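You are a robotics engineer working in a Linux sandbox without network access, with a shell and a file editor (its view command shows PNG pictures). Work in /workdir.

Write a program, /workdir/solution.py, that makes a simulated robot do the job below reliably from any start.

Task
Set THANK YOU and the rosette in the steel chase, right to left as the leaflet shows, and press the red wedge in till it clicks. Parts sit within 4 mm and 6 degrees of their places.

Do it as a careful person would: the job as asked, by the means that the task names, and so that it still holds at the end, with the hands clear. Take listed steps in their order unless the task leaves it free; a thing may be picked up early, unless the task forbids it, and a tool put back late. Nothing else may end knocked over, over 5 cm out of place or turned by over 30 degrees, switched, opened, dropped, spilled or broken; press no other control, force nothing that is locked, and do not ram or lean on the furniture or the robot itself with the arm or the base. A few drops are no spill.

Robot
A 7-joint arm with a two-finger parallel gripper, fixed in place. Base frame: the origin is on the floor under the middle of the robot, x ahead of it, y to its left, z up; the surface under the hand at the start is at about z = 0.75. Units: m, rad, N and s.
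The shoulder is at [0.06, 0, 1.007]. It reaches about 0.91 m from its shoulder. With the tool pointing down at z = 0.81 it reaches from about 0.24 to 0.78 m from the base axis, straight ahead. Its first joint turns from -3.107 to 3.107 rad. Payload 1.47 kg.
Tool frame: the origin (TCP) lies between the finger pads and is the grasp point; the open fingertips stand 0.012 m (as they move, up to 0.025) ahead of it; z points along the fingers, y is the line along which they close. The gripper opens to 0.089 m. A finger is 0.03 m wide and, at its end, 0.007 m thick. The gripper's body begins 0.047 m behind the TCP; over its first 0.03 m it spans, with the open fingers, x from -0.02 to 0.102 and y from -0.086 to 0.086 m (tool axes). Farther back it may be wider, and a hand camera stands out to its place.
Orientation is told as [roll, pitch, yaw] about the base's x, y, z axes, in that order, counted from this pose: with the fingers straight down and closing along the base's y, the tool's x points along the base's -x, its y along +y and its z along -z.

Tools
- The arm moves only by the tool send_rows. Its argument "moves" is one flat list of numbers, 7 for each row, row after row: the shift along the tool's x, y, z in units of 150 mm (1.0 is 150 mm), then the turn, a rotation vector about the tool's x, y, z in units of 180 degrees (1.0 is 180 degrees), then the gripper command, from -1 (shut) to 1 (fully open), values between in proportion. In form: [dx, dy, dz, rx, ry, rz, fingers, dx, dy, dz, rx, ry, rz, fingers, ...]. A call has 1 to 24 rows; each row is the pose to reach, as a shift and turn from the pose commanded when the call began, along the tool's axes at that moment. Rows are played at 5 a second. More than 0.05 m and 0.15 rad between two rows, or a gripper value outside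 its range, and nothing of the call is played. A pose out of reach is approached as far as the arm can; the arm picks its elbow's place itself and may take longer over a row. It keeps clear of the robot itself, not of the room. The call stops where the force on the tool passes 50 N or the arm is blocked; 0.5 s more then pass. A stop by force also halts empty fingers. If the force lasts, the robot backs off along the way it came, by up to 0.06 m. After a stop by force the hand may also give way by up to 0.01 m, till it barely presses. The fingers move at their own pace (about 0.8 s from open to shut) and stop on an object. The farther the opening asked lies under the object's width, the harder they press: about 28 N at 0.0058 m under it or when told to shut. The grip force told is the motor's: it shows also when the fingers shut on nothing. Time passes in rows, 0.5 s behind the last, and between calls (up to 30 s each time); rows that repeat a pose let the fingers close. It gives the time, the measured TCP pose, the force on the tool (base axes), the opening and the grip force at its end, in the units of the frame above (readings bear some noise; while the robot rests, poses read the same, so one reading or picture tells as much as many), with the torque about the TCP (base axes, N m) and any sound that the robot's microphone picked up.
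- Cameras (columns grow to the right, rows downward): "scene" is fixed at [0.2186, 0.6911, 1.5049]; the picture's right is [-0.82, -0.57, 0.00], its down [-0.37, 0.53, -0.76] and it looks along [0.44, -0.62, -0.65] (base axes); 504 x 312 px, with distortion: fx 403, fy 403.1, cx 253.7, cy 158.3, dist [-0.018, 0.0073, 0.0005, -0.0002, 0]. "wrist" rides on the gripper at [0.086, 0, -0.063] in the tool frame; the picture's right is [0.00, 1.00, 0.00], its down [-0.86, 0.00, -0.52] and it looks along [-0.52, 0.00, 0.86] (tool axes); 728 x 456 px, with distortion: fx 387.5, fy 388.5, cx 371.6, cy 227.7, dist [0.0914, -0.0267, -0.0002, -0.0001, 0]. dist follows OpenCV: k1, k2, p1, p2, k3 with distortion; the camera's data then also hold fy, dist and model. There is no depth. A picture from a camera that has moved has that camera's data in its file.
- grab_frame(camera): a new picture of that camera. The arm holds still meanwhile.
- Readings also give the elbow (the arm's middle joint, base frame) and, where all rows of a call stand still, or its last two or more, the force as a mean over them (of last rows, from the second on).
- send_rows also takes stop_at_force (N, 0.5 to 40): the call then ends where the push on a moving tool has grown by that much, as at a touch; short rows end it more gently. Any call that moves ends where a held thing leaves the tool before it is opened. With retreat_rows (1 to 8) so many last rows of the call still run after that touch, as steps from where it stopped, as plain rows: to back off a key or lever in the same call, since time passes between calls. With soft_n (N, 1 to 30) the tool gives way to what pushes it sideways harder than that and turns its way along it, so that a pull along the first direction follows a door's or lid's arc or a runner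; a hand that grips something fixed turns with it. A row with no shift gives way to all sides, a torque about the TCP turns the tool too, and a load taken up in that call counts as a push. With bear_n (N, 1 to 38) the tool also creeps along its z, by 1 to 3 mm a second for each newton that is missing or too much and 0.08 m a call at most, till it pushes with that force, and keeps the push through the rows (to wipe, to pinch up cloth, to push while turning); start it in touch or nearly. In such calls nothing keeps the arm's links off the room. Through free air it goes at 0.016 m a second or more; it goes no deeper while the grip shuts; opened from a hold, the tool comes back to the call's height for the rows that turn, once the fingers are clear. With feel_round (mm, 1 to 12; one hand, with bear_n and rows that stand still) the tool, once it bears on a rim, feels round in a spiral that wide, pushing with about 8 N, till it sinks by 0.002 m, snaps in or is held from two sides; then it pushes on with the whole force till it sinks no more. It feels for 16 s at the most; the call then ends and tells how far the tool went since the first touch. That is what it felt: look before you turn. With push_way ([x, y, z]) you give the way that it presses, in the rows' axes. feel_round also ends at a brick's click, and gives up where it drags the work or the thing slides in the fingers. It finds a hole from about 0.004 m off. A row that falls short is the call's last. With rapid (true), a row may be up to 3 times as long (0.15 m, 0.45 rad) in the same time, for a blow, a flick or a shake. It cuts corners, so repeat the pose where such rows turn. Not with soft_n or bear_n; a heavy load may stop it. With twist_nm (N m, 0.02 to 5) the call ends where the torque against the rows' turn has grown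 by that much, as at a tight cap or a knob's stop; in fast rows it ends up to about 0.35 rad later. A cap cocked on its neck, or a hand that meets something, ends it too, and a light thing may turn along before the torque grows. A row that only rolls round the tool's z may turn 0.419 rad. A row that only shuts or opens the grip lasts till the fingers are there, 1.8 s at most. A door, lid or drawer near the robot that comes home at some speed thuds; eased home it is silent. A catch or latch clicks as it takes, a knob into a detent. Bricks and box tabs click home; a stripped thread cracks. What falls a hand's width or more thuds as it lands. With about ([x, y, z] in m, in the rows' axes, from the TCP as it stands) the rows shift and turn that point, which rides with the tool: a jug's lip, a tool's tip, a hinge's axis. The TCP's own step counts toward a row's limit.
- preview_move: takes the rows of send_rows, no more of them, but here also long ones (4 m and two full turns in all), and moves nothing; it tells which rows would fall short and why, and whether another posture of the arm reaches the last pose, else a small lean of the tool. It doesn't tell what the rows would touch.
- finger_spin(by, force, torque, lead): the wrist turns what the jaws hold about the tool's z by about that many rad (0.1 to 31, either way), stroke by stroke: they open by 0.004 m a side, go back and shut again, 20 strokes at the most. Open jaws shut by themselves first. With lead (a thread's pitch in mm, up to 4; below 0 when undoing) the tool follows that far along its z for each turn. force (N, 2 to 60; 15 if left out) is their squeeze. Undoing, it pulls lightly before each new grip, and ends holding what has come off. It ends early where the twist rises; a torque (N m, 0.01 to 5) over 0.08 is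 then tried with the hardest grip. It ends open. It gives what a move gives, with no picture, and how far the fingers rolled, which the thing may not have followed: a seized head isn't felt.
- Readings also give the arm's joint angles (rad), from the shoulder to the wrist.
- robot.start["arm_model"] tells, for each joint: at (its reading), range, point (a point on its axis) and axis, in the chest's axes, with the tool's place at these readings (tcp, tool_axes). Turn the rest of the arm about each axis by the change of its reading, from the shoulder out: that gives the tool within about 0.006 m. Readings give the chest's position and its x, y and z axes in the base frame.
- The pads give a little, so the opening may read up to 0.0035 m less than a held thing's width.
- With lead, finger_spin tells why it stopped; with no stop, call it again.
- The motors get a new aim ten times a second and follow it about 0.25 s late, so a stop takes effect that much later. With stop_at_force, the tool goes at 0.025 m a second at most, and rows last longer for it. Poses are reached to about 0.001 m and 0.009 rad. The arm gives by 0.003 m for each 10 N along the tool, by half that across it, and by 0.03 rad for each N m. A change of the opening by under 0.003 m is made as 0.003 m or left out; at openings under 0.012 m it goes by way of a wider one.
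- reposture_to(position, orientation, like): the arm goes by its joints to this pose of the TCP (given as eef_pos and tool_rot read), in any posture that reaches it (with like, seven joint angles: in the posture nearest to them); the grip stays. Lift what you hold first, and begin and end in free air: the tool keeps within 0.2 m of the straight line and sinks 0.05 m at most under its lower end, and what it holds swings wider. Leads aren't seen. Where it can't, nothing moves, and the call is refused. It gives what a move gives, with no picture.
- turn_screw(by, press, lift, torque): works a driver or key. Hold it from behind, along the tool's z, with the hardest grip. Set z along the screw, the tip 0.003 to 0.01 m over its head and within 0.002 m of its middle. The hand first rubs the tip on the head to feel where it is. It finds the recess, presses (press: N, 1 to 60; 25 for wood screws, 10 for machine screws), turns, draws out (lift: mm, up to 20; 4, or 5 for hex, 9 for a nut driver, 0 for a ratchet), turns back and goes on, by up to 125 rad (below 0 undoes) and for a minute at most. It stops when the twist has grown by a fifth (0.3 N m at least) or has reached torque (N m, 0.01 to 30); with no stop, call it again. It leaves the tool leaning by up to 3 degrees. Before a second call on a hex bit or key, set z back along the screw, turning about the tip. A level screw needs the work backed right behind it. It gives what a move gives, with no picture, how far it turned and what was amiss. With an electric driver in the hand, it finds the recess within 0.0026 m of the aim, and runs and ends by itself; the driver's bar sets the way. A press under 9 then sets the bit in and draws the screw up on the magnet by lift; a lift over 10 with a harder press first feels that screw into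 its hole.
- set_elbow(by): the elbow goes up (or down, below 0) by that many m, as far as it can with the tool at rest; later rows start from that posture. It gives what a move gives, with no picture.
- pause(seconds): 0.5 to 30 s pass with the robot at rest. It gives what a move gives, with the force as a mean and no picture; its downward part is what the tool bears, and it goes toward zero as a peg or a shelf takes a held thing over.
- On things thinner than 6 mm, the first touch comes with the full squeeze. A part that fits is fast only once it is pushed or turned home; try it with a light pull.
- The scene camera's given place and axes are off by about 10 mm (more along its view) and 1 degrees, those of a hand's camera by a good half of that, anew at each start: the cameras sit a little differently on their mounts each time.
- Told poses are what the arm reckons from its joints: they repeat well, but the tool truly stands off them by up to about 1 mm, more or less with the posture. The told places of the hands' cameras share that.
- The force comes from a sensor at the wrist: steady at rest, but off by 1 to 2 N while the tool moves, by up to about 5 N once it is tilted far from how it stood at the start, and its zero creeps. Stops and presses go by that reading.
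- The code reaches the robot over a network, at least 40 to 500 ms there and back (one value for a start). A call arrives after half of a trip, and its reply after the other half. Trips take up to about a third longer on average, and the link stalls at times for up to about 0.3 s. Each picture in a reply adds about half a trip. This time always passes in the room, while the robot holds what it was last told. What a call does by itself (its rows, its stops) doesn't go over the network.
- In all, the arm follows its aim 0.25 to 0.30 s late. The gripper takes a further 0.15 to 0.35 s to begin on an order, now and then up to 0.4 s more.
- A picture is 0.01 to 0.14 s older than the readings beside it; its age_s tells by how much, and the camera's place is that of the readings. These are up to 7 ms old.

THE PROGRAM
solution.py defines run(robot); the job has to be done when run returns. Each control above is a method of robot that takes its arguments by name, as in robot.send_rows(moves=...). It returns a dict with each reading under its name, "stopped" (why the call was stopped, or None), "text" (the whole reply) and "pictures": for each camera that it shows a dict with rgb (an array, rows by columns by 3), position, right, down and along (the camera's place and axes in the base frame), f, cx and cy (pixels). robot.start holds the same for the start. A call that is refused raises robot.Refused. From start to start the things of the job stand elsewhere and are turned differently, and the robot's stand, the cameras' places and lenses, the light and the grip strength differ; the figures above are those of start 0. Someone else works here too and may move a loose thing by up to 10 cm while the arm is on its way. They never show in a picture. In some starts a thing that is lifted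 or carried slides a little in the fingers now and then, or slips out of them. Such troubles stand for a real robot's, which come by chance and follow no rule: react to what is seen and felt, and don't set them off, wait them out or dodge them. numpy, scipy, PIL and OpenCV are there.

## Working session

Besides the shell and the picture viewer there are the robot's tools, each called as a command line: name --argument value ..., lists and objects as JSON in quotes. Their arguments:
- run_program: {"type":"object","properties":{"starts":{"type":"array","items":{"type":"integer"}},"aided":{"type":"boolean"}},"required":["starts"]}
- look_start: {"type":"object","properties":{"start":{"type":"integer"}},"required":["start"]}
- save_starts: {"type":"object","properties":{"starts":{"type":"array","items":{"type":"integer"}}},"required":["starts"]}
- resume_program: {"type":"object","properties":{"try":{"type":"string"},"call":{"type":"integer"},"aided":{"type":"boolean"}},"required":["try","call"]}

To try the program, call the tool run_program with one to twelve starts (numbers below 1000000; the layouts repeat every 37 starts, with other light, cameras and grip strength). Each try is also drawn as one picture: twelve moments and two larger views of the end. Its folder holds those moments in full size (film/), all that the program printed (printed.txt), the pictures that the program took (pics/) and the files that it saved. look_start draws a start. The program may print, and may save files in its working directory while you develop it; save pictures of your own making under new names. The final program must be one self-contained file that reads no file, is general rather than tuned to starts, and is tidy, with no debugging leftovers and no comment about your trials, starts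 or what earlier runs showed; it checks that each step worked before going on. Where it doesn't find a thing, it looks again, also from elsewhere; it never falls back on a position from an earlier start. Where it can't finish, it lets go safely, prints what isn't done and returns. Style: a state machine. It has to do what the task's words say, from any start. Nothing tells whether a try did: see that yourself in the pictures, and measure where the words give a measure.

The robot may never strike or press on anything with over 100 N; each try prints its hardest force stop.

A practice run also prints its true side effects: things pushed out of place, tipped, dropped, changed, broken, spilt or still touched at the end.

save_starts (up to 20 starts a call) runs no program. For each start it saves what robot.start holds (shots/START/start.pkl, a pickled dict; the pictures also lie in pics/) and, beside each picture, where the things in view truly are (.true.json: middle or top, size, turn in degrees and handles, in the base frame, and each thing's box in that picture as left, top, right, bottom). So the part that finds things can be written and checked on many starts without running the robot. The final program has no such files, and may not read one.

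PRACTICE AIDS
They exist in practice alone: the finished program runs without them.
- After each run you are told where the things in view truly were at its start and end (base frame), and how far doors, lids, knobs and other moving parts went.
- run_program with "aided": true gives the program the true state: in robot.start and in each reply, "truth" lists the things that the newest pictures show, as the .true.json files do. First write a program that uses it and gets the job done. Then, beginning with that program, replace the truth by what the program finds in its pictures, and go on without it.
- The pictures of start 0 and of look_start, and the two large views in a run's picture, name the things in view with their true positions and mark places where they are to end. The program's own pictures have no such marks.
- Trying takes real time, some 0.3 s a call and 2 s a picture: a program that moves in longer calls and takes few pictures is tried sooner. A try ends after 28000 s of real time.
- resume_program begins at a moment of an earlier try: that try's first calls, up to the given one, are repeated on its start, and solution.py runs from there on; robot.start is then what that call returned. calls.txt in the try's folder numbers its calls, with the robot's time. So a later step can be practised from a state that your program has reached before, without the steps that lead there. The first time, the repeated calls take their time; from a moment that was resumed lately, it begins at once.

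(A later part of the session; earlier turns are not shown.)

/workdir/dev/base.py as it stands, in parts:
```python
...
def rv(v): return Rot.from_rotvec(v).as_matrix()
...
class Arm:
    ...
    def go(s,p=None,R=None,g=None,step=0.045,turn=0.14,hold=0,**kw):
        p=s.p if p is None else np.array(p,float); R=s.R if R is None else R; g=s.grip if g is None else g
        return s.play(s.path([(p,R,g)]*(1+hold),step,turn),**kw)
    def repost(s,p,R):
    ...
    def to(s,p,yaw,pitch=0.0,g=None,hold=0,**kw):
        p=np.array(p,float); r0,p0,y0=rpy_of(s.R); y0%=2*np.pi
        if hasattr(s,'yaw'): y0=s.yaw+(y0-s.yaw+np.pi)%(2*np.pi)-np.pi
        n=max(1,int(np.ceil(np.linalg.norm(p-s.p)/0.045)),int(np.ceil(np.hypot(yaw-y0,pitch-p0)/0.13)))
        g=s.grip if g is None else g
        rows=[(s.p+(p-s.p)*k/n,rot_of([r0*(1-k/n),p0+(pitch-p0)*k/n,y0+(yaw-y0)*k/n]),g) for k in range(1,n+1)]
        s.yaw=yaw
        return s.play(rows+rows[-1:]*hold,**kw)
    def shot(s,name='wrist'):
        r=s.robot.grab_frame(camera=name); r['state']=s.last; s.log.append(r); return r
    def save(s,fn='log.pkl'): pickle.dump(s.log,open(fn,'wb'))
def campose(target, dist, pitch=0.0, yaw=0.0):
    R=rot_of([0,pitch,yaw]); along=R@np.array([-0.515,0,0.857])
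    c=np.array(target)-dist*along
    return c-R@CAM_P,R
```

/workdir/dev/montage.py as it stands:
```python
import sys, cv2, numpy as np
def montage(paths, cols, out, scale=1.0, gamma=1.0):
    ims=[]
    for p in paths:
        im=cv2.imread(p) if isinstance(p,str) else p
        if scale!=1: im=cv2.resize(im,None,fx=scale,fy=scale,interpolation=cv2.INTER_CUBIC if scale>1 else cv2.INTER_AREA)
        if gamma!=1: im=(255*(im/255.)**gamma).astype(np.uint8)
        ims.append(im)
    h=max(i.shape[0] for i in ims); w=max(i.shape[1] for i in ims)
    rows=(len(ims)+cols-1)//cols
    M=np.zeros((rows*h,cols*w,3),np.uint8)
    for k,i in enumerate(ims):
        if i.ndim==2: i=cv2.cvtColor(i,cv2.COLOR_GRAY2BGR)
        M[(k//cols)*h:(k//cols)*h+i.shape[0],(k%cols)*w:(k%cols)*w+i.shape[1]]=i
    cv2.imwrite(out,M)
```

```bash
cd /workdir; head -32 runs/005_start1/printed.txt | cut -c1-200; cd dev; python3 -c "
from montage import *
import pickle
L=pickle.load(open('../runs/005_start1/log.pkl','rb'))
f=[r['pictures']['wrist']['rgb'][...,::-1] for r in L]
montage([i[120:340,250:490] for i in f[5:9]],4,'m1.png',scale=1.6,gamma=0.8)
montage(f[10:16],2,'m2.png',gamma=0.8)
"
```

```text
like [ 0.   -0.23  0.    2.13  0.    1.24 -0.  ] 4.364564265557647e-15
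time_s: 4.0
eef_pos: [0.4703, 0.0002, 1.0204]
tool_rot: [0.0, -0.002, 3.138]
contact_force: [-0.1, 0.2, 0.2]
torque: [-0.02, -0.03, 0.01]
grip_width: 0.0888
grip_force: 0.0
joint angles: [0.009, -0.225, -0.009, 2.124, -0.002, 1.244, 0.005]
elbow: [0.0461, -0.001, 1.304]
chest position: [0.0, 0.0, 1.007]
chest axes: [[1.0, 0.0, 0.0], [0.0, 1.0, 0.0], [0.0, 0.0, 1.0]]
[0.0008 0.0001 0.0004] [ 0.0018 -0.006  -0.0046] [0.01, -0.063, -0.01, 2.231, 0.002, 0.48, -0.007]
[-0.0007 -0.0003  0.0002] [-0.0016  0.0096  0.0046] [0.098, 0.312, -0.007, 1.744, -0.337, 1.019, 1.466]
[ 0.0001  0.0003 -0.    ] [ 0.0005 -0.0036  0.0016] [0.052, 0.248, -0.138, 1.82, 0.037, 1.08, 2.302]
[-0.0002  0.0008 -0.0003] [-0.0048 -0.0012  0.0005] [-0.339, 0.328, 0.278, 1.737, 0.239, 1.016, -1.396]
[ 0.0008 -0.0002  0.001 ] [ 0.0037 -0.0034 -0.0036] [-0.29, 0.264, 0.405, 1.822, -0.122, 1.082, -2.244]
[-0.0003 -0.0004 -0.0006] [0.003  0.004  0.0014] [-0.431, 0.367, 0.241, 1.957, -0.119, 0.829, -1.693]
[0.0005 0.0018 0.0009] [ 0.002  -0.0019  0.    ] [-0.209, 0.339, 0.159, 1.99, -0.475, 0.859, -1.309]
[-0.0009 -0.0007 -0.0004] [-0.0038 -0.005   0.0068] [-0.15, 0.632, -0.021, 1.468, -0.033, 1.344, -0.152]
[-0.0008 -0.0002 -0.0009] [ 0.     -0.001  -0.0036] [-0.438, 0.126, 0.311, 2.496, 0.766, 0.042, -0.901]
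[0.0021 0.0008 0.0021] [-0.0006  0.0117  0.0012] [-0.22, -0.723, 0.833, 2.826, 0.145, 0.572, 0.937]
[ 0.0005 -0.001  -0.0004] [ 0.0042 -0.0069 -0.0044] [-0.548, 0.18, 0.976, 2.365, -0.236, 0.696, 1.098]
[-0.0008  0.0003  0.0006] [-0.0026  0.0014  0.0026] [-0.586, -0.337, 0.754, 2.759, 0.38, 0.667, 0.337]
[ 0.0004 -0.0002  0.0009] [ 0.0008 -0.0027 -0.0004] [-0.607, 0.265, 1.033, 2.32, -0.349, 0.717, 2.749]
[ 0.0001  0.0004 -0.0003] [0.0024 0.0044 0.0014] [-1.792, 0.876, 1.822, 2.683, -1.026, 1.059, -0.232]
[-0.0003 -0.0004 -0.0007] [-0.0026 -0.0026 -0.0015] [-2.253, 1.239, 1.566, 2.859, -1.169, 0.826, -0.642]
[ 0.0003 -0.0001  0.0003] [ 0.0026  0.0026 -0.0017] [-1.496, 1.105, 1.459, 2.623, -1.419, 0.616, -0.005]
STOP stopped in row 9: the force on the tool changed by as much as was asked; the commanded pose now lies on the row's line, as far along as the tool got
0.089 0.0888 [0.4201, -0.1005, 0.7623] [0.5, 0.1, 0.5] [0.4201, -0.1005, 0.7623] [0.5, 0.1, 0.4]
STOP stopped in row 7: the force on the tool changed by as much as was asked; the commanded pose now lies on the row's line, as far along as the tool got
0.05 0.05 [0.4199, -0.1005, 0.7729] [0.3, 0.0, 0.7] [0.4199, -0.1005, 0.7729] [0.6, -0.1, 0.7]
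```

View /workdir/dev/m1.png

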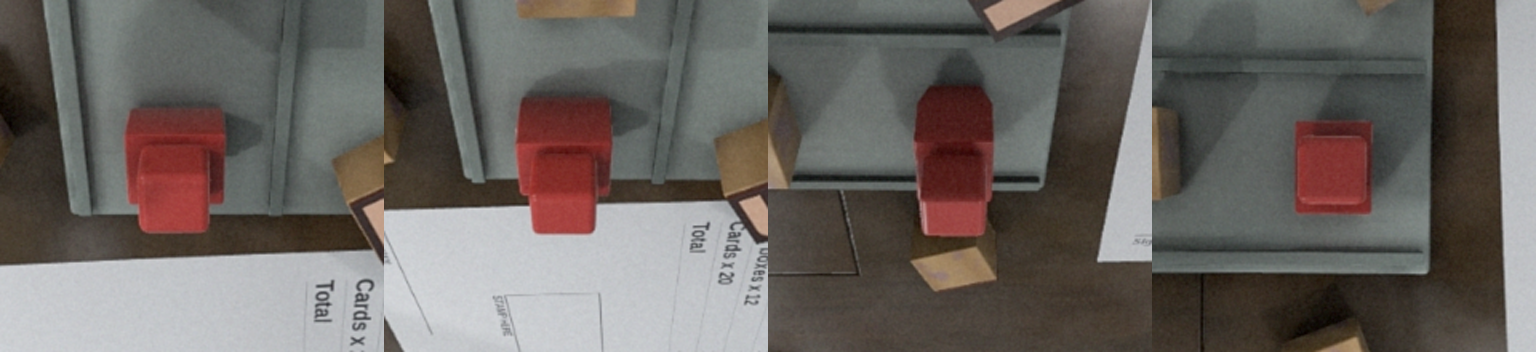

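View /workdir/dev/m2.png

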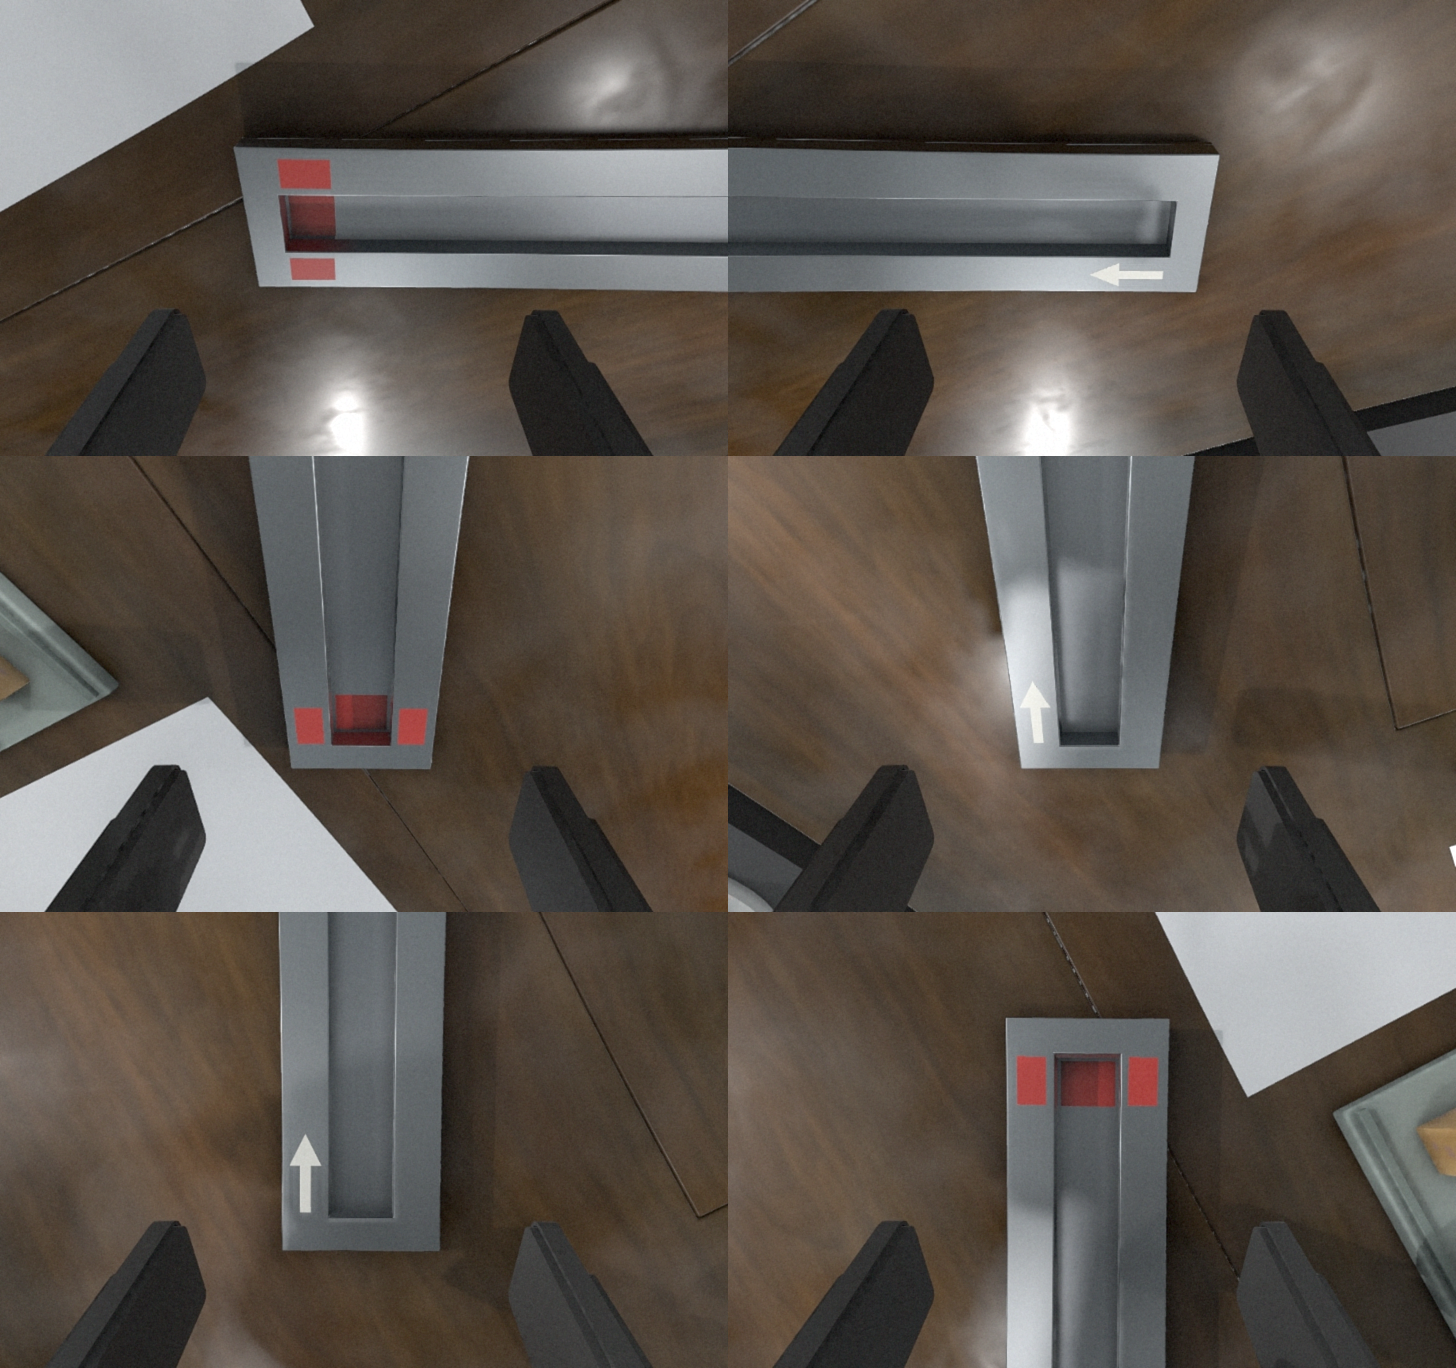

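```bash
cd /workdir/dev; cat > cam.py <<'EOF'
from base import *
from scipy.optimize import least_squares
class View:
    def __init__(s,pic,fix=np.zeros(6)):
        s.rgb=pic['rgb']; s.f=np.array([pic['f'],pic['fy']]); s.c=np.array([pic['cx'],pic['cy']]); s.dist=np.array(pic['dist'],float)
        u,_,vt=np.linalg.svd(np.column_stack([pic['right'],pic['down'],pic['along']]))
        s.R_told=u@vt; s.p_told=np.array(pic['position'],float); s.mount(fix)
    def mount(s,fix):
        s.R=s.R_told@rv(fix[3:]); s.p=s.p_told+s.R_told@fix[:3]
    def project(s,P):
        Q=(P-s.p)@s.R; z=np.maximum(Q[...,2],1e-3); x=Q[...,0]/z; y=Q[...,1]/z
        r=np.minimum(x*x+y*y,2.0); k1,k2,p1,p2,_=s.dist; g=1+r*(k1+r*k2)
        return np.stack([(x*g+2*p1*x*y+p2*(r+2*x*x))*s.f[0]+s.c[0],(y*g+p1*(r+2*y*y)+2*p2*x*y)*s.f[1]+s.c[1]],-1)
    def rays(s,uv):
        K=np.array([[s.f[0],0,s.c[0]],[0,s.f[1],s.c[1]],[0,0,1]])
        n=cv2.undistortPoints(np.asarray(uv,float).reshape(-1,1,2),K,s.dist).reshape(-1,2)
        d=np.c_[n,np.ones(len(n))]@s.R.T
        return d/np.linalg.norm(d,axis=1)[:,None]
    def sample(s,img,P,border=0):
        uv=s.project(P).astype(np.float32)
        return cv2.remap(img,uv[...,0],uv[...,1],cv2.INTER_LINEAR,borderValue=border)
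def grid(o,ex,ey,nx,ny):
    return np.asarray(o)+np.arange(nx)[None,:,None]*np.asarray(ex)+np.arange(ny)[:,None,None]*np.asarray(ey)
def calibrate(views,centre,verbose=True):
    fix=np.zeros(6); sift=cv2.SIFT_create(contrastThreshold=0.02)
    res=0.0007; n=800; o=np.array([centre[0]-res*n/2,centre[1]-res*n/2,0.755]); G=grid(o,[res,0,0],[0,res,0],n,n)
    feats=[]
    for v in views:
        v.mount(fix)
        m=np.full(v.rgb.shape[:2],255,np.uint8); m[300:,:230]=0; m[300:,490:]=0
        g=v.sample(cv2.cvtColor(v.rgb,cv2.COLOR_RGB2GRAY),G); mm=cv2.erode(v.sample(m,G),np.ones((15,15),np.uint8))
        kp,d=sift.detectAndCompute(g,mm); xy=np.array([k.pt for k in kp])-0.25
        P=o+np.c_[xy*res,np.zeros(len(xy))]; feats.append((P,d,np.array([k.angle for k in kp]),v.project(P)))
    pairs=[]
    for i in range(len(views)):
        for j in range(i):
            a,b=feats[i],feats[j]
            for m,m2 in cv2.BFMatcher().knnMatch(a[1],b[1],k=2):
                if m.distance<0.75*m2.distance and np.linalg.norm(a[0][m.queryIdx]-b[0][m.trainIdx])<0.06 and abs((a[2][m.queryIdx]-b[2][m.trainIdx]+180)%360-180)<20:
                    pairs.append((i,j,a[3][m.queryIdx],b[3][m.trainIdx]))
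    I=np.array([p[0] for p in pairs]); J=np.array([p[1] for p in pairs])
    A=np.array([views[p[0]].rays(p[2])[0]@views[p[0]].R for p in pairs]); B=np.array([views[p[1]].rays(p[3])[0]@views[p[1]].R for p in pairs])
    Rs=np.array([v.R_told for v in views]); ps=np.array([v.p_told for v in views])
    def geo(x):
        R=Rs@rv(x[3:]); p=ps+Rs@x[:3]
        a=np.einsum('nij,nj->ni',R[I],A); b=np.einsum('nij,nj->ni',R[J],B); n=np.cross(a,b); nn=np.linalg.norm(n,axis=1)
        d=p[J]-p[I]; t=np.einsum('ni,ni->n',np.cross(d,b),n)/nn**2
        return np.einsum('ni,ni->n',d,n)/nn, p[I]+a*t[:,None]
    for sc in (0.003,0.001,0.0003):
        fix=least_squares(lambda x:np.r_[geo(x)[0],x[:3]*0.02,x[3:]*0.01],fix,loss='cauchy',f_scale=sc,x_scale=[1e-3]*3+[3e-3]*3).x
    e,P=geo(fix)
    if verbose:
        ok=np.abs(e)<0.0006; z=P[ok,2]; h,b=np.histogram(z,np.arange(0.74,0.80,0.001))
        print(len(e),ok.sum(),'mad',np.median(np.abs(e))*1e3,'fix',np.round(fix*1e3,2),'z',np.median(z[np.abs(z-0.75)<0.004]))
    for v in views: v.mount(fix)
    return fix,P,e
if __name__=='__main__':
    L=pickle.load(open('../runs/005_start1/log.pkl','rb'))
    V=[View(r['pictures']['wrist']) for r in L]
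    import time; t=time.time()
    for idx in ([0,1,2,3,4],[0,1,3],[0,2,4],[1,2,3,4],[0,1,2,3,4,5,6,7,8]):
        fix,P,e=calibrate([V[i] for i in idx],[0.637,0]); print(time.time()-t)
    np.save('fix1.npy',fix)
EOF
python3 cam.py
```

```text
1146 985 mad 0.15790787503738588 fix [ 4.03  1.56 -1.59 -3.27  0.85 -5.69] z 0.7507677838461182
4.4812445640563965
523 436 mad 0.1503573458313567 fix [ 4.38  1.76 -1.34 -2.75 -0.17  1.4 ] z 0.7510299981707712
6.170904159545898
346 317 mad 0.1191148630675179 fix [  3.07   1.38  -3.23  -3.63   3.9  -11.1 ] z 0.7507429969065972
7.744700908660889
521 427 mad 0.15794398913272534 fix [ 2.4000e-01  4.3000e-01  2.7866e+02  1.3873e+02 -1.5837e+02  8.2553e+02] z 0.7504781424306382
10.394120693206787
1863 1583 mad 0.17666628733664197 fix [ 3.91  1.42 -2.2  -3.47  1.21 -5.58] z 0.7504800103440565
14.908798694610596
```

```bash
cd /workdir/dev; sed -i "s|return np.einsum('ni,ni->n',d,n)/nn, p\[I\]+a\*t\[:,None\]|return np.einsum('ni,ni->n',d,n)/nn*0.25/np.maximum(t,0.05), p[I]+a*t[:,None]|" cam.py; cat > t1.py <<'EOF'
from cam import *
from montage import *
L=pickle.load(open('../runs/005_start1/log.pkl','rb'))
fix=np.load('fix1.npy')
V=[View(r['pictures']['wrist'],fix) for r in L]
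a=np.radians(-119); u=np.array([np.cos(a),np.sin(a),0]); w=np.array([-np.sin(a),np.cos(a),0]); C=np.array([0.42,0.103,0.764])
res=0.0002
G=grid(C-u*0.14+w*0.04,u*res,-w*res,1400,400)
ims=[V[i].sample(V[i].rgb,G)[...,::-1].copy() for i in (9,10,11,14,15,12,13)]
from scipy.signal import find_peaks
for im in ims:
    g=cv2.GaussianBlur(im.astype(np.float32),(0,0),1.5)
    for name,sl in (('x=-60',slice(380,420)),('x=60',slice(980,1020))):
        pr=g[:,sl].mean(1); d=np.linalg.norm(np.gradient(pr,axis=0),axis=1); pk,_=find_peaks(d,height=1.2)
        if pr.min()>0: print(name,np.round(40-pk*0.2,1))
    for name,sl in (('y=0',slice(180,220)),('y=21',slice(85,105)),('y=-21',slice(300,310))):
        pr=g[sl].mean(0); d=np.linalg.norm(np.gradient(pr,axis=0),axis=1); pk,_=find_peaks(d,height=1.5)
        print(name,np.round(pk*0.2-140,1))
    print()
montage([ims[0],ims[3],ims[4]],1,'m1.png')
EOF
python3 t1.py
```

```text
x=-60 [ 38.4  32.8  31.6  30.   13.4  12.    9.8   7.6  -8.2  -9.6 -13.2 -29.6
 -31.  -34.2]
x=60 [ 32.6  30.6  13.8  12.8   9.4  -9.2 -11.2 -12.6 -30.2]
y=0 [-123.4 -111.6 -110.6 -105.  -104.   -87.6  103.6  105.2  111.8  124. ]
y=21 [-123.6 -109.6  -91.6  124. ]
y=-21 [-123.4 -109.2 -102.2  -91.2  -76.8  -63.6   80.2  109.6  123.8  125.4
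  127.4  134.2  137.   139. ]

x=-60 [ 38.8  37.   34.   33.2  30.2  13.2  12.4   9.6   7.4  -1.2  -6.4 -13.
 -29.4 -30.6]
y=0 [-123.4 -110.6 -108.4 -107.2  -90.4   54.6]
y=21 [-123.6 -109.6  -91.6   45.2]
y=-21 [-123.2 -109.2  -91.2  -12.2    7.4    8.8   65.2]

x=60 [ 37.2  34.4  33.6  30.6  13.4  12.6   9.6  -0.8  -3.4  -6.   -7.6 -12.6
 -28.6 -30.4]
y=0 [-51.2  97.2  99.4 100.4 105.4 109.2 111.4 124. ]
y=21 [-42.4 123.8]
y=-21 [-61.8 -12.4   5.   36.8  79.6  81.   82.4 109.4 124. ]

x=60 [ 30.4  13.2  12.2  10.    7.6  -7.2  -9.  -10.  -12.8 -27.  -29.6 -30.4]
y=0 [ -1.8 108.6 111.4 113.  124. ]
y=21 [ -1.8 124. ]
y=-21 [ -1.4  58.2  79.8  84.8  87.8 109.4 112.4 124.2]

x=-60 [ 30.2  13.   12.2   8.6  -9.4 -11.6 -13.  -29.  -30.6]
y=0 [-135.6 -132.8 -131.4 -125.8 -123.8 -110.8 -109.4 -108.  -106.4  -91.2
    8.4]
y=21 [-123.8 -109.6  -91.6    8.2]
y=-21 [-128.8 -123.6 -109.4  -91.6  -54.2  -52.2  -51.   -49.8  -47.4  -32.
  -21.8    8.4]

x=-60 [ 35.8  30.2  13.   12.2   9.8  -9.8 -11.8 -12.8 -29.8 -30.6]
y=0 [-123.6 -111.6 -110.6 -103.6 -101.2  -99.8  -85.2   -6.8]
y=21 [-123.6 -110.   -91.8   -7.2]
y=-21 [-123.6 -109.6  -91.4   -6.6]

x=60 [ 30.6  13.8  12.8  12.   10.8   9.6   2.4  -0.4  -2.4  -3.8  -9.4 -12.8
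 -15.2 -16.8 -18.8 -21.4 -22.8 -27.4 -30.  -35.4]
y=0 [  6.4  36.4  37.2  38.6  98.2 101.8 104.  111.  112.  113.6 124. ]
y=21 [  6.2 124. ]
y=-21 [  6.8  39.6  40.8  42.2  43.8  45.   47.4  80.2 109.8 124.2]
```

View /workdir/dev/m1.png

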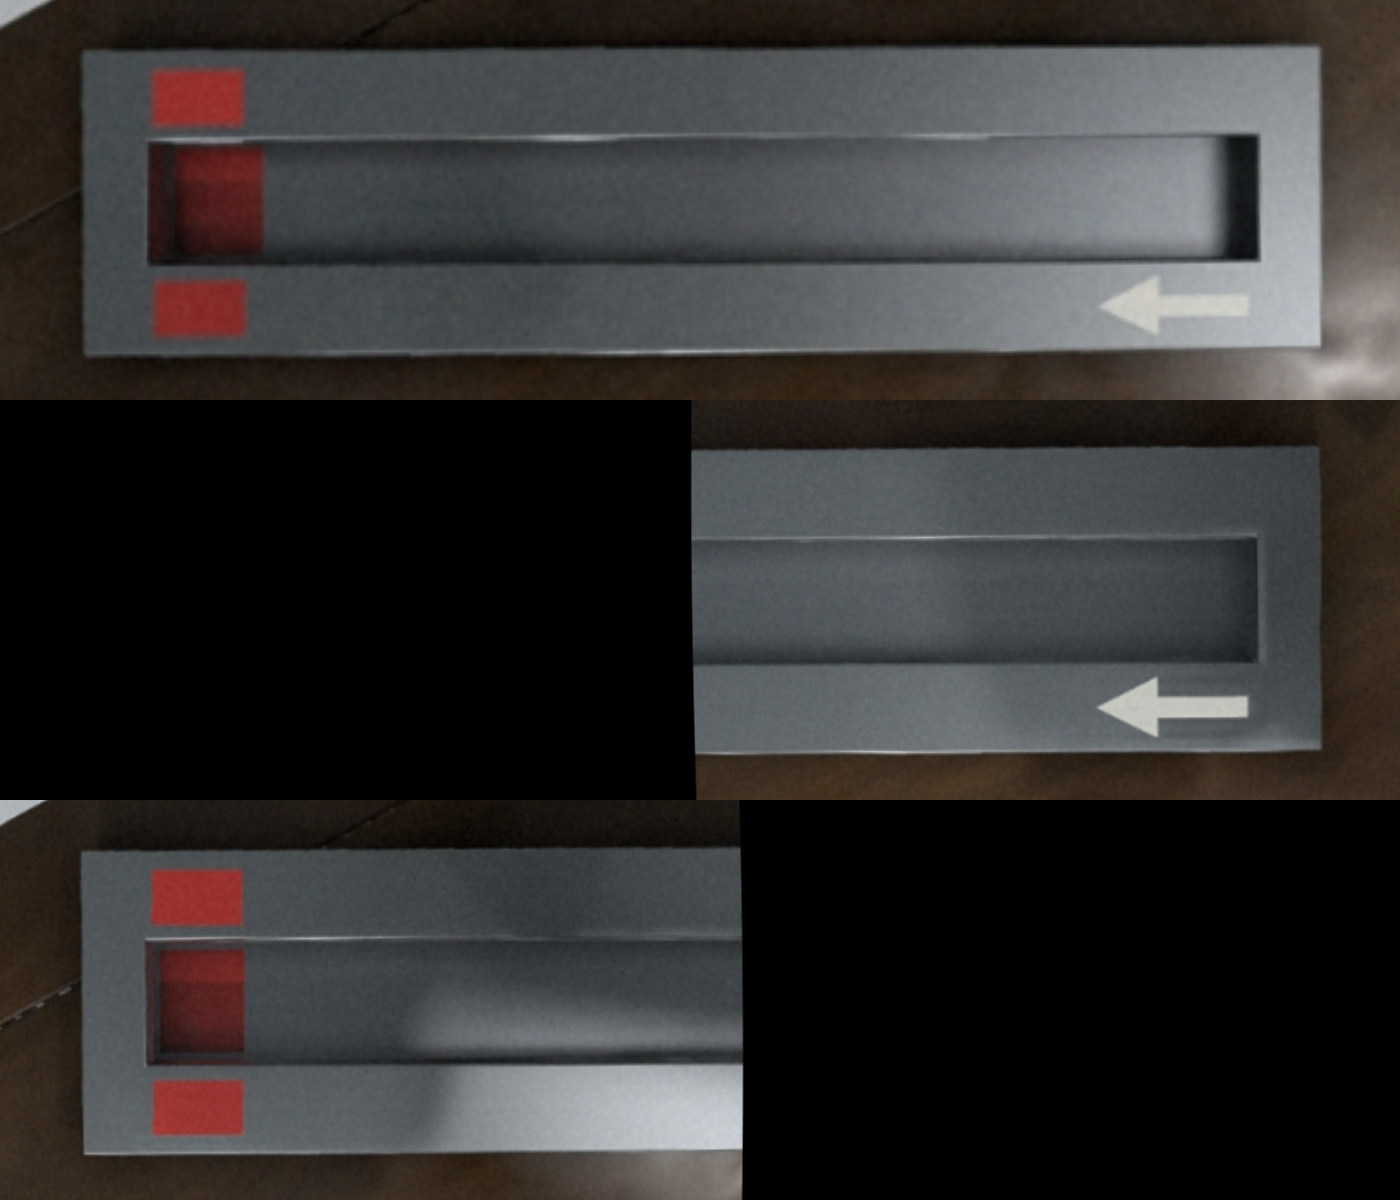

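```bash
cd /workdir/dev; cat > t2.py <<'EOF'
from cam import *
from montage import *
L=pickle.load(open('../runs/005_start1/log.pkl','rb'))
L4=pickle.load(open('../runs/004_start1/log.pkl','rb'))
fix=np.load('fix1.npy')
V=[View(r['pictures']['wrist'],fix) for r in L[:9]+[L4[0]]+L4[6:14]]
T={t['name']:t for r in L for t in r['truth']}
out=[]
res=0.0001
for n,t in T.items():
    if 'block' not in n or t['tilt']>0 or 'blank' in n: continue
    a=np.radians(t['yaw']); u=np.array([np.cos(a),np.sin(a),0]); w=np.array([-np.sin(a),np.cos(a),0]); C=np.array(t['centre'][:2]+[0.7815])
    G=grid(C-u*0.015+w*0.015,u*res,-w*res,300,300)
    sc=[]
    for v in V:
        uv=v.project(C); d=v.p-C
        ok=30<uv[0]<700 and 30<uv[1]<295
        sc.append(d[2]/np.linalg.norm(d)**2*ok)
    v=V[int(np.argmax(sc))]
    im=v.sample(v.rgb,G)[...,::-1].copy()
    im=np.clip(im*1.3,0,255).astype(np.uint8)
    for k in range(0,300,50): im[k,:8]=255; im[:8,k]=255
    out.append(im)
montage(out,5,'m1.png')
f=[r['pictures']['wrist']['rgb'][200:,150:600,::-1] for r in L[16:]]
montage(f,3,'m2.png',gamma=0.55)
EOF
python3 t2.py
```

```text
(no output)
```

View /workdir/dev/m1.png

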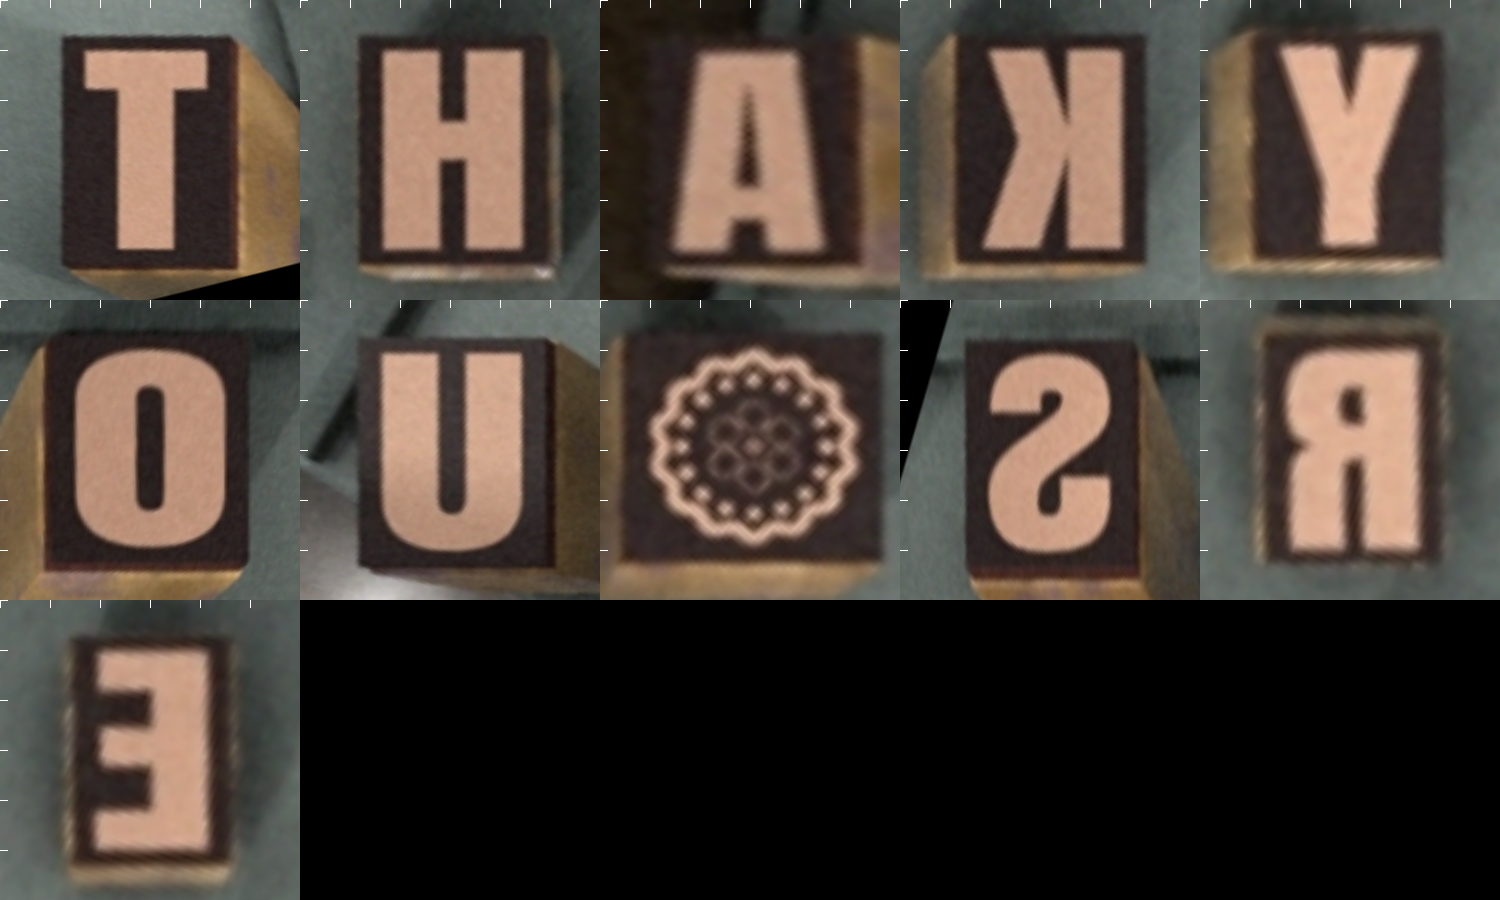

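View /workdir/dev/m2.png

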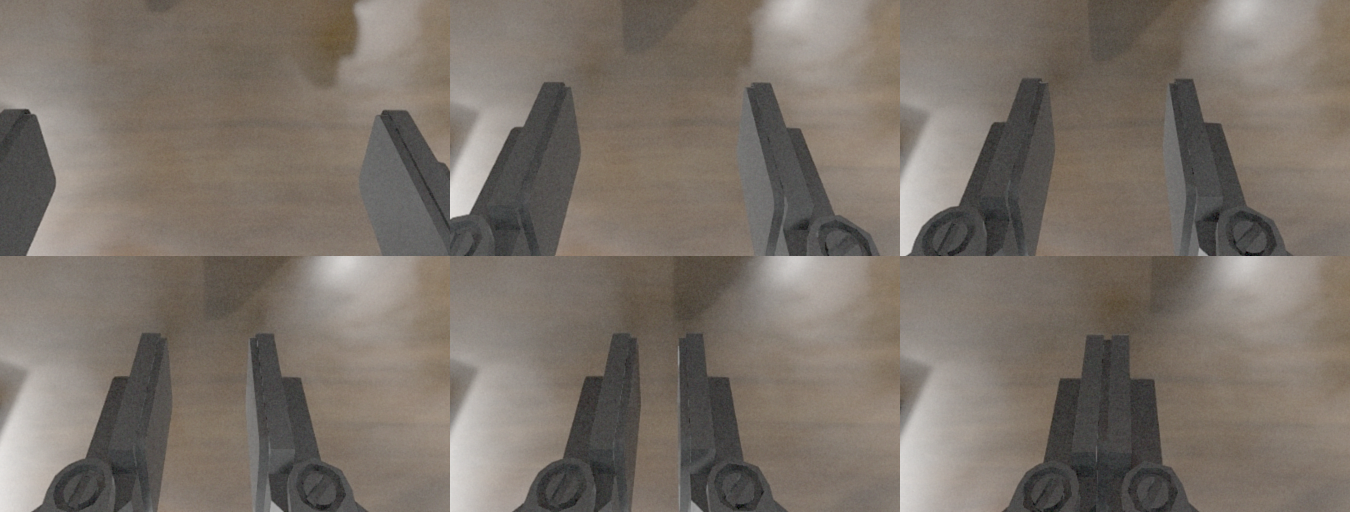

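```bash
cd /workdir; cat > dev/ex3.py <<'EOF'
def run(robot):
    np.set_printoptions(precision=4,suppress=True,linewidth=150)
    a=Arm(robot); PI=np.pi
    p,R=campose([0.56,0.04,0.76],0.45,0.5,PI)
    a.repost(p,R); a.yaw=PI
    a.go(g=-1,hold=1)
    r=a.shot(); T={t['name']:t for t in r['truth']}
    B=np.array(T['letter s block']['centre']); B[2]=0.76
    def look(t,d,pitch=0,yaw=PI):
        p,R=campose(t,d,pitch,yaw); r=a.to(p,yaw,pitch,hold=1)
        if np.linalg.norm(p-a.p)>0.003 or abs(r['joint angles'][2])>0.5: print(np.round(p-a.p,4),r['joint angles'])
        return a.shot()
    Y=np.array([0,1,0]); X=np.array([1,0,0])
    look(B+0.07*Y+0.02*X,0.28,0.2,PI+0.7)
    look(B+0.07*Y,0.30,0.05,PI+2.3)
    look(B-0.04*X,0.30,0.45,PI)
    look(B-0.07*Y+0.02*X,0.28,0.2,PI-0.7)
    look(B-0.07*Y,0.30,0.05,PI-2.3)
    C=np.array(T['steel chase']['centre'])
    look(C,0.30,0.35,PI-1.4)
    a.save()
EOF
cat dev/base.py dev/ex3.py > solution.py
```

```text
(no output)
```

run_program --starts '[0,2,11,24,30,35]' --aided true

```text
start 0: the program ran to its end; ended at 27 s after 15 calls; force stops 0; side effects: none; picture: runs/006_start0/film.png
truly, at the start (base frame, m): steel chase middle [0.495, 0.057, 0.757], turned -111.0 degrees; letter t block middle [0.639, -0.093, 0.762], turned 99.0 degrees; letter h block middle [0.743, 0.052, 0.77], turned -90.0 degrees; letter a block middle [0.753, 0.142, 0.77], turned 169.0 degrees; letter n block middle [0.701, -0.095, 0.762], turned -179.0 degrees; letter k block middle [0.743, 0.0, 0.77], turned -90.0 degrees; blank space block middle [0.679, 0.141, 0.768], turned 121.0 degrees; letter y block middle [0.694, 0.21, 0.76], turned 91.0 degrees; letter o block middle [0.637, 0.214, 0.761],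 turned 82.0 degrees; letter u block middle [0.696, -0.056, 0.77], turned 100.0 degrees; rosette block middle [0.691, -0.003, 0.77], turned 45.0 degrees; locking wedge middle [0.63, -0.036, 0.768], turned 78.0 degrees; rocker blotter middle [0.58, -0.365, 0.778], turned -84.0 degrees; phrase stamp middle [0.68, -0.335, 0.794], turned -95.0 degrees; invoice middle [0.655, -0.175, 0.75], its own corners [[0.546, -0.107, 0.75], [0.554, -0.255, 0.75], [0.764, -0.244, 0.75], [0.756, -0.096, 0.75]], 100% lying open; phrase stamp wheel middle [0.68, -0.339, 0.762], turned to 0.0 degrees (shut 0.0, open 270.0)
truly, at the end (base frame, m): steel chase middle [0.495, 0.057, 0.757], turned -111.0 degrees; letter t block middle [0.639, -0.093, 0.762], turned 99.0 degrees; letter h block middle [0.743, 0.052, 0.77], turned -90.0 degrees; letter a block middle [0.753, 0.142, 0.77], turned 169.0 degrees; letter n block middle [0.701, -0.095, 0.762], turned -179.0 degrees; letter k block middle [0.743, 0.0, 0.77], turned -90.0 degrees; blank space block middle [0.679, 0.141, 0.768], turned 121.0 degrees; letter y block middle [0.694, 0.21, 0.76], turned 91.0 degrees; letter o block middle [0.637, 0.214, 0.761], turned 82.0 degrees; letter u block middle [0.696, -0.056, 0.77], turned 100.0 degrees; rosette block middle [0.691, -0.003, 0.77], turned 45.0 degrees; locking wedge middle [0.63, -0.036, 0.768], turned 78.0 degrees; letter s block middle [0.687, 0.052, 0.77], turned -90.0 degrees; letter r block middle [0.687, 0.104, 0.77], turned -90.0 degrees; type board middle [0.687, 0.052, 0.755], turned -90.0 degrees; letter e block middle [0.743, 0.104, 0.77], turned -90.0 degrees
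truly, parts that move: phrase stamp wheel turns from 0 (shut) to 270 (open) degrees: 0 at the start, 0 to 0 on the way, 0 at the end
like [ 0.1  -0.38  0.    2.19 -0.07  0.84  0.14] 5.110675771469175e-11

start 2: the program ran to its end; ended at 25 s after 15 calls; force stops 0; side effects: none; picture: runs/006_start2/film.png
truly, at the start (base frame, m): steel chase middle [0.495, 0.017, 0.757], turned -99.0 degrees; letter t block middle [0.633, 0.058, 0.77], turned -139.0 degrees; letter h block middle [0.743, 0.002, 0.77], turned -90.0 degrees; letter a block middle [0.749, 0.097, 0.77], turned 127.0 degrees; letter n block middle [0.743, -0.102, 0.77], turned -90.0 degrees; letter k block middle [0.743, -0.05, 0.77], turned -90.0 degrees; blank space block middle [0.637, -0.054, 0.768], turned -90.0 degrees; letter y block middle [0.636, -0.02, 0.77], turned -155.0 degrees; letter o block middle [0.687, 0.106, 0.77], turned -90.0 degrees; letter u block middle [0.678, -0.138, 0.767], turned 48.0 degrees; rosette block middle [0.645, 0.151, 0.765], turned 15.0 degrees; locking wedge middle [0.63, -0.139, 0.765], turned -72.0 degrees; letter r block middle [0.687, 0.054, 0.77], turned -90.0 degrees; letter s block middle [0.687, 0.002, 0.77], turned -90.0 degrees; type board middle [0.687, 0.002, 0.755], turned -90.0 degrees; letter e block middle [0.743, 0.054, 0.77], turned -90.0 degrees
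truly, at the end (base frame, m): steel chase middle [0.495, 0.017, 0.757], turned -99.0 degrees; letter t block middle [0.633, 0.058, 0.77], turned -139.0 degrees; letter h block middle [0.743, 0.002, 0.77], turned -90.0 degrees; letter a block middle [0.749, 0.097, 0.77], turned 127.0 degrees; letter n block middle [0.743, -0.102, 0.77], turned -90.0 degrees; letter k block middle [0.743, -0.05, 0.77], turned -90.0 degrees; blank space block middle [0.637, -0.054, 0.768], turned -90.0 degrees; letter y block middle [0.636, -0.02, 0.77], turned -155.0 degrees; letter o block middle [0.687, 0.106, 0.77], turned -90.0 degrees; letter u block middle [0.678, -0.138, 0.767], turned 48.0 degrees; rosette block middle [0.645, 0.151, 0.765], turned 15.0 degrees; locking wedge middle [0.63, -0.139, 0.765], turned -72.0 degrees; letter s block middle [0.687, 0.002, 0.77], turned -90.0 degrees; letter r block middle [0.687, 0.054, 0.77], turned -90.0 degrees; type board middle [0.687, 0.002, 0.755], turned -90.0 degrees; letter e block middle [0.743, 0.054, 0.77], turned -90.0 degrees
like [ 0.1  -0.38  0.    2.19 -0.07  0.84  0.13] 4.9318826800259785e-11

start 11: the program ran to its end; ended at 25 s after 15 calls; force stops 0; side effects: none; picture: runs/006_start11/film.png
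truly, at the start (base frame, m): steel chase middle [0.46, 0.038, 0.757], turned -104.0 degrees; letter t block middle [0.674, -0.096, 0.765], turned -154.0 degrees; letter h block middle [0.69, 0.07, 0.77], turned 95.0 degrees; letter a block middle [0.738, 0.149, 0.765], turned 1.0 degrees; letter n block middle [0.693, -0.052, 0.77], turned -90.0 degrees; letter k block middle [0.693, 0.0, 0.77], turned -90.0 degrees; blank space block middle [0.693, 0.201, 0.756], turned -98.0 degrees; letter y block middle [0.595, 0.159, 0.77], turned 169.0 degrees; letter o block middle [0.584, 0.05, 0.77], turned 115.0 degrees; letter u block middle [0.572, -0.019, 0.77], turned 141.0 degrees; rosette block middle [0.683, 0.14, 0.77], turned 4.0 degrees; locking wedge middle [0.582, -0.093, 0.764], turned -83.0 degrees; letter r block middle [0.637, 0.104, 0.77], turned -90.0 degrees; letter s block middle [0.637, 0.052, 0.77], turned -90.0 degrees; type board middle [0.637, 0.052, 0.755], turned -90.0 degrees; letter e block middle [0.693, 0.104, 0.77], turned -90.0 degrees
truly, at the end (base frame, m): steel chase middle [0.46, 0.038, 0.757], turned -104.0 degrees; letter t block middle [0.674, -0.096, 0.765], turned -154.0 degrees; letter h block middle [0.69, 0.07, 0.77], turned 95.0 degrees; letter a block middle [0.738, 0.149, 0.765], turned 1.0 degrees; letter n block middle [0.693, -0.052, 0.77], turned -90.0 degrees; letter k block middle [0.693, 0.0, 0.77], turned -90.0 degrees; blank space block middle [0.693, 0.201, 0.756], turned -98.0 degrees; letter y block middle [0.595, 0.159, 0.77], turned 169.0 degrees; letter o block middle [0.584, 0.05, 0.77], turned 115.0 degrees; letter u block middle [0.572, -0.019, 0.77], turned 141.0 degrees; rosette block middle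 [0.683, 0.14, 0.77], turned 4.0 degrees; locking wedge middle [0.582, -0.093, 0.764], turned -83.0 degrees; letter s block middle [0.637, 0.052, 0.77], turned -90.0 degrees; letter r block middle [0.637, 0.104, 0.77], turned -90.0 degrees; type board middle [0.637, 0.052, 0.755], turned -90.0 degrees; letter e block middle [0.693, 0.104, 0.77], turned -90.0 degrees
like [ 0.1  -0.38  0.    2.19 -0.07  0.84  0.13] 4.883070336969553e-11

start 24: the program ran to its end; ended at 24 s after 15 calls; force stops 0; side effects: none; picture: runs/006_start24/film.png
truly, at the start (base frame, m): steel chase middle [0.499, -0.02, 0.757], turned -107.0 degrees; letter t block middle [0.636, 0.015, 0.77], turned -63.0 degrees; letter h block middle [0.743, 0.002, 0.77], turned -90.0 degrees; letter a block middle [0.743, 0.106, 0.77], turned -90.0 degrees; letter n block middle [0.792, -0.097, 0.763], turned 1.0 degrees; letter k block middle [0.743, -0.05, 0.77], turned -90.0 degrees; blank space block middle [0.648, -0.039, 0.768], turned 164.0 degrees; letter y block middle [0.63, 0.125, 0.77], turned -87.0 degrees; letter o block middle [0.698, 0.15, 0.765], turned 31.0 degrees; letter u block middle [0.687, -0.102, 0.77], turned -90.0 degrees; rosette block middle [0.631, 0.054, 0.77], turned -90.0 degrees; locking wedge middle [0.638, -0.142, 0.763], turned -93.0 degrees; invoice middle [0.655, -0.232, 0.75], its own corners [[0.544, -0.167, 0.75], [0.556, -0.315, 0.75], [0.766, -0.297, 0.75], [0.753, -0.149, 0.75]], 100% lying open; phrase stamp middle [0.68, -0.385, 0.794], turned -95.0 degrees; rocker blotter middle [0.58, -0.415, 0.778], turned -84.0 degrees; letter s block middle [0.687, 0.002, 0.77], turned -90.0 degrees
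truly, at the end (base frame, m): steel chase middle [0.499, -0.02, 0.757], turned -107.0 degrees; letter t block middle [0.636, 0.015, 0.77], turned -63.0 degrees; letter h block middle [0.743, 0.002, 0.77], turned -90.0 degrees; letter a block middle [0.743, 0.106, 0.77], turned -90.0 degrees; letter n block middle [0.792, -0.097, 0.763], turned 1.0 degrees; letter k block middle [0.743, -0.05, 0.77], turned -90.0 degrees; blank space block middle [0.648, -0.039, 0.768], turned 164.0 degrees; letter y block middle [0.63, 0.125, 0.77], turned -87.0 degrees; letter o block middle [0.698, 0.15, 0.765], turned 31.0 degrees; letter u block middle [0.687, -0.102, 0.77], turned -90.0 degrees; rosette block middle [0.631, 0.054, 0.77], turned -90.0 degrees; locking wedge middle [0.638, -0.142, 0.763], turned -93.0 degrees; letter s block middle [0.687, 0.002, 0.77], turned -90.0 degrees; letter r block middle [0.687, 0.054, 0.77], turned -90.0 degrees; type board middle [0.687, 0.002, 0.755], turned -90.0 degrees; letter e block middle [0.743, 0.054, 0.77], turned -90.0 degrees
like [ 0.1  -0.38  0.    2.19 -0.07  0.84  0.13] 4.9393503176453635e-11

start 30: the program ran to its end; ended at 31 s after 15 calls; force stops 0; side effects: none; picture: runs/006_start30/film.png
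truly, at the start (base frame, m): steel chase middle [0.449, 0.039, 0.757], turned -80.0 degrees; letter t block middle [0.571, -0.017, 0.77], turned 49.0 degrees; letter h block middle [0.693, 0.052, 0.77], turned -90.0 degrees; letter a block middle [0.693, 0.156, 0.77], turned -90.0 degrees; letter n block middle [0.693, -0.052, 0.77], turned -90.0 degrees; letter k block middle [0.693, 0.0, 0.77], turned -90.0 degrees; blank space block middle [0.587, 0.025, 0.768], turned 25.0 degrees; letter y block middle [0.581, 0.156, 0.77], turned -90.0 degrees; letter o block middle [0.633, 0.201, 0.765], turned -26.0 degrees; letter u block middle [0.637, -0.052, 0.77], turned -90.0 degrees; rosette block middle [0.65, -0.099, 0.765], turned 111.0 degrees; locking wedge middle [0.595, -0.093, 0.764], turned -90.0 degrees; stamped sheet middle [0.672, 0.31, 0.75], its own corners [[0.524, 0.416, 0.75], [0.523, 0.206, 0.75], [0.82, 0.204, 0.75], [0.821, 0.414, 0.75]], 100% lying open; letter r block middle [0.637, 0.104, 0.77], turned -90.0 degrees
truly, at the end (base frame, m): steel chase middle [0.449, 0.039, 0.757], turned -80.0 degrees; letter t block middle [0.571, -0.017, 0.77], turned 49.0 degrees; letter h block middle [0.693, 0.052, 0.77], turned -90.0 degrees; letter a block middle [0.693, 0.156, 0.77], turned -90.0 degrees; letter n block middle [0.693, -0.052, 0.77], turned -90.0 degrees; letter k block middle [0.693, 0.0, 0.77], turned -90.0 degrees; blank space block middle [0.587, 0.025, 0.768], turned 25.0 degrees; letter y block middle [0.581, 0.156, 0.77], turned -90.0 degrees; letter o block middle [0.633, 0.201, 0.765], turned -26.0 degrees; letter u block middle [0.637, -0.052, 0.77], turned -90.0 degrees; rosette block middle [0.65, -0.099, 0.765],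 turned 111.0 degrees; locking wedge middle [0.595, -0.093, 0.764], turned -90.0 degrees; letter s block middle [0.637, 0.052, 0.77], turned -90.0 degrees; letter r block middle [0.637, 0.104, 0.77], turned -90.0 degrees; type board middle [0.637, 0.052, 0.755], turned -90.0 degrees; letter e block middle [0.693, 0.104, 0.77], turned -90.0 degrees
like [ 0.1  -0.38  0.    2.19 -0.07  0.84  0.14] 5.069658581824399e-11

start 35: the program ran to its end; ended at 26 s after 15 calls; force stops 0; side effects: none; picture: runs/006_start35/film.png
truly, at the start (base frame, m): steel chase middle [0.462, 0.126, 0.757], turned -86.0 degrees; letter t block middle [0.643, 0.299, 0.765], turned 17.0 degrees; letter h block middle [0.744, 0.117, 0.76], turned -177.0 degrees; letter a block middle [0.693, 0.256, 0.77], turned -90.0 degrees; letter n block middle [0.693, 0.048, 0.77], turned -90.0 degrees; letter k block middle [0.693, 0.1, 0.77], turned -90.0 degrees; blank space block middle [0.598, 0.063, 0.768], turned -12.0 degrees; letter y block middle [0.581, 0.256, 0.77], turned -90.0 degrees; letter o block middle [0.637, 0.256, 0.77], turned -90.0 degrees; letter u block middle [0.642, 0.083, 0.77], turned -141.0 degrees; rosette block middle [0.581, 0.204, 0.77], turned -90.0 degrees; locking wedge middle [0.644, 0.02, 0.768], turned -103.0 degrees; rocker blotter middle [0.53, -0.265, 0.778], turned -84.0 degrees; phrase stamp middle [0.63, -0.235, 0.794], turned -95.0 degrees; phrase stamp wheel middle [0.63, -0.239, 0.762], turned to 0.0 degrees (shut 0.0, open 270.0); felt pen middle [0.628, -0.365, 0.757], turned -10.0 degrees
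truly, at the end (base frame, m): steel chase middle [0.462, 0.126, 0.757], turned -86.0 degrees; letter t block middle [0.643, 0.299, 0.765], turned 17.0 degrees; letter h block middle [0.744, 0.117, 0.76], turned -177.0 degrees; letter a block middle [0.693, 0.256, 0.77], turned -90.0 degrees; letter n block middle [0.693, 0.048, 0.77], turned -90.0 degrees; letter k block middle [0.693, 0.1, 0.77], turned -90.0 degrees; blank space block middle [0.598, 0.063, 0.768], turned -12.0 degrees; letter y block middle [0.581, 0.256, 0.77], turned -90.0 degrees; letter o block middle [0.637, 0.256, 0.77], turned -90.0 degrees; letter u block middle [0.642, 0.083, 0.77], turned -141.0 degrees; rosette block middle [0.581, 0.204, 0.77], turned -90.0 degrees; locking wedge middle [0.644, 0.02, 0.768], turned -103.0 degrees; letter s block middle [0.637, 0.152, 0.77], turned -90.0 degrees; letter r block middle [0.637, 0.204, 0.77], turned -90.0 degrees; type board middle [0.637, 0.152, 0.755], turned -90.0 degrees; letter e block middle [0.693, 0.204, 0.77], turned -90.0 degrees
truly, parts that move: phrase stamp wheel turns from 0 (shut) to 270 (open) degrees: 0 at the start, 0 to 0 on the way, 0 at the end
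like [ 0.1  -0.38  0.    2.19 -0.07  0.84  0.13] 5.019468174438657e-11
```

```bash
cd /workdir; ls runs
```

```text
002_start1
004_start1
005_start1
006_start0
006_start11
006_start2
006_start24
006_start30
006_start35
```

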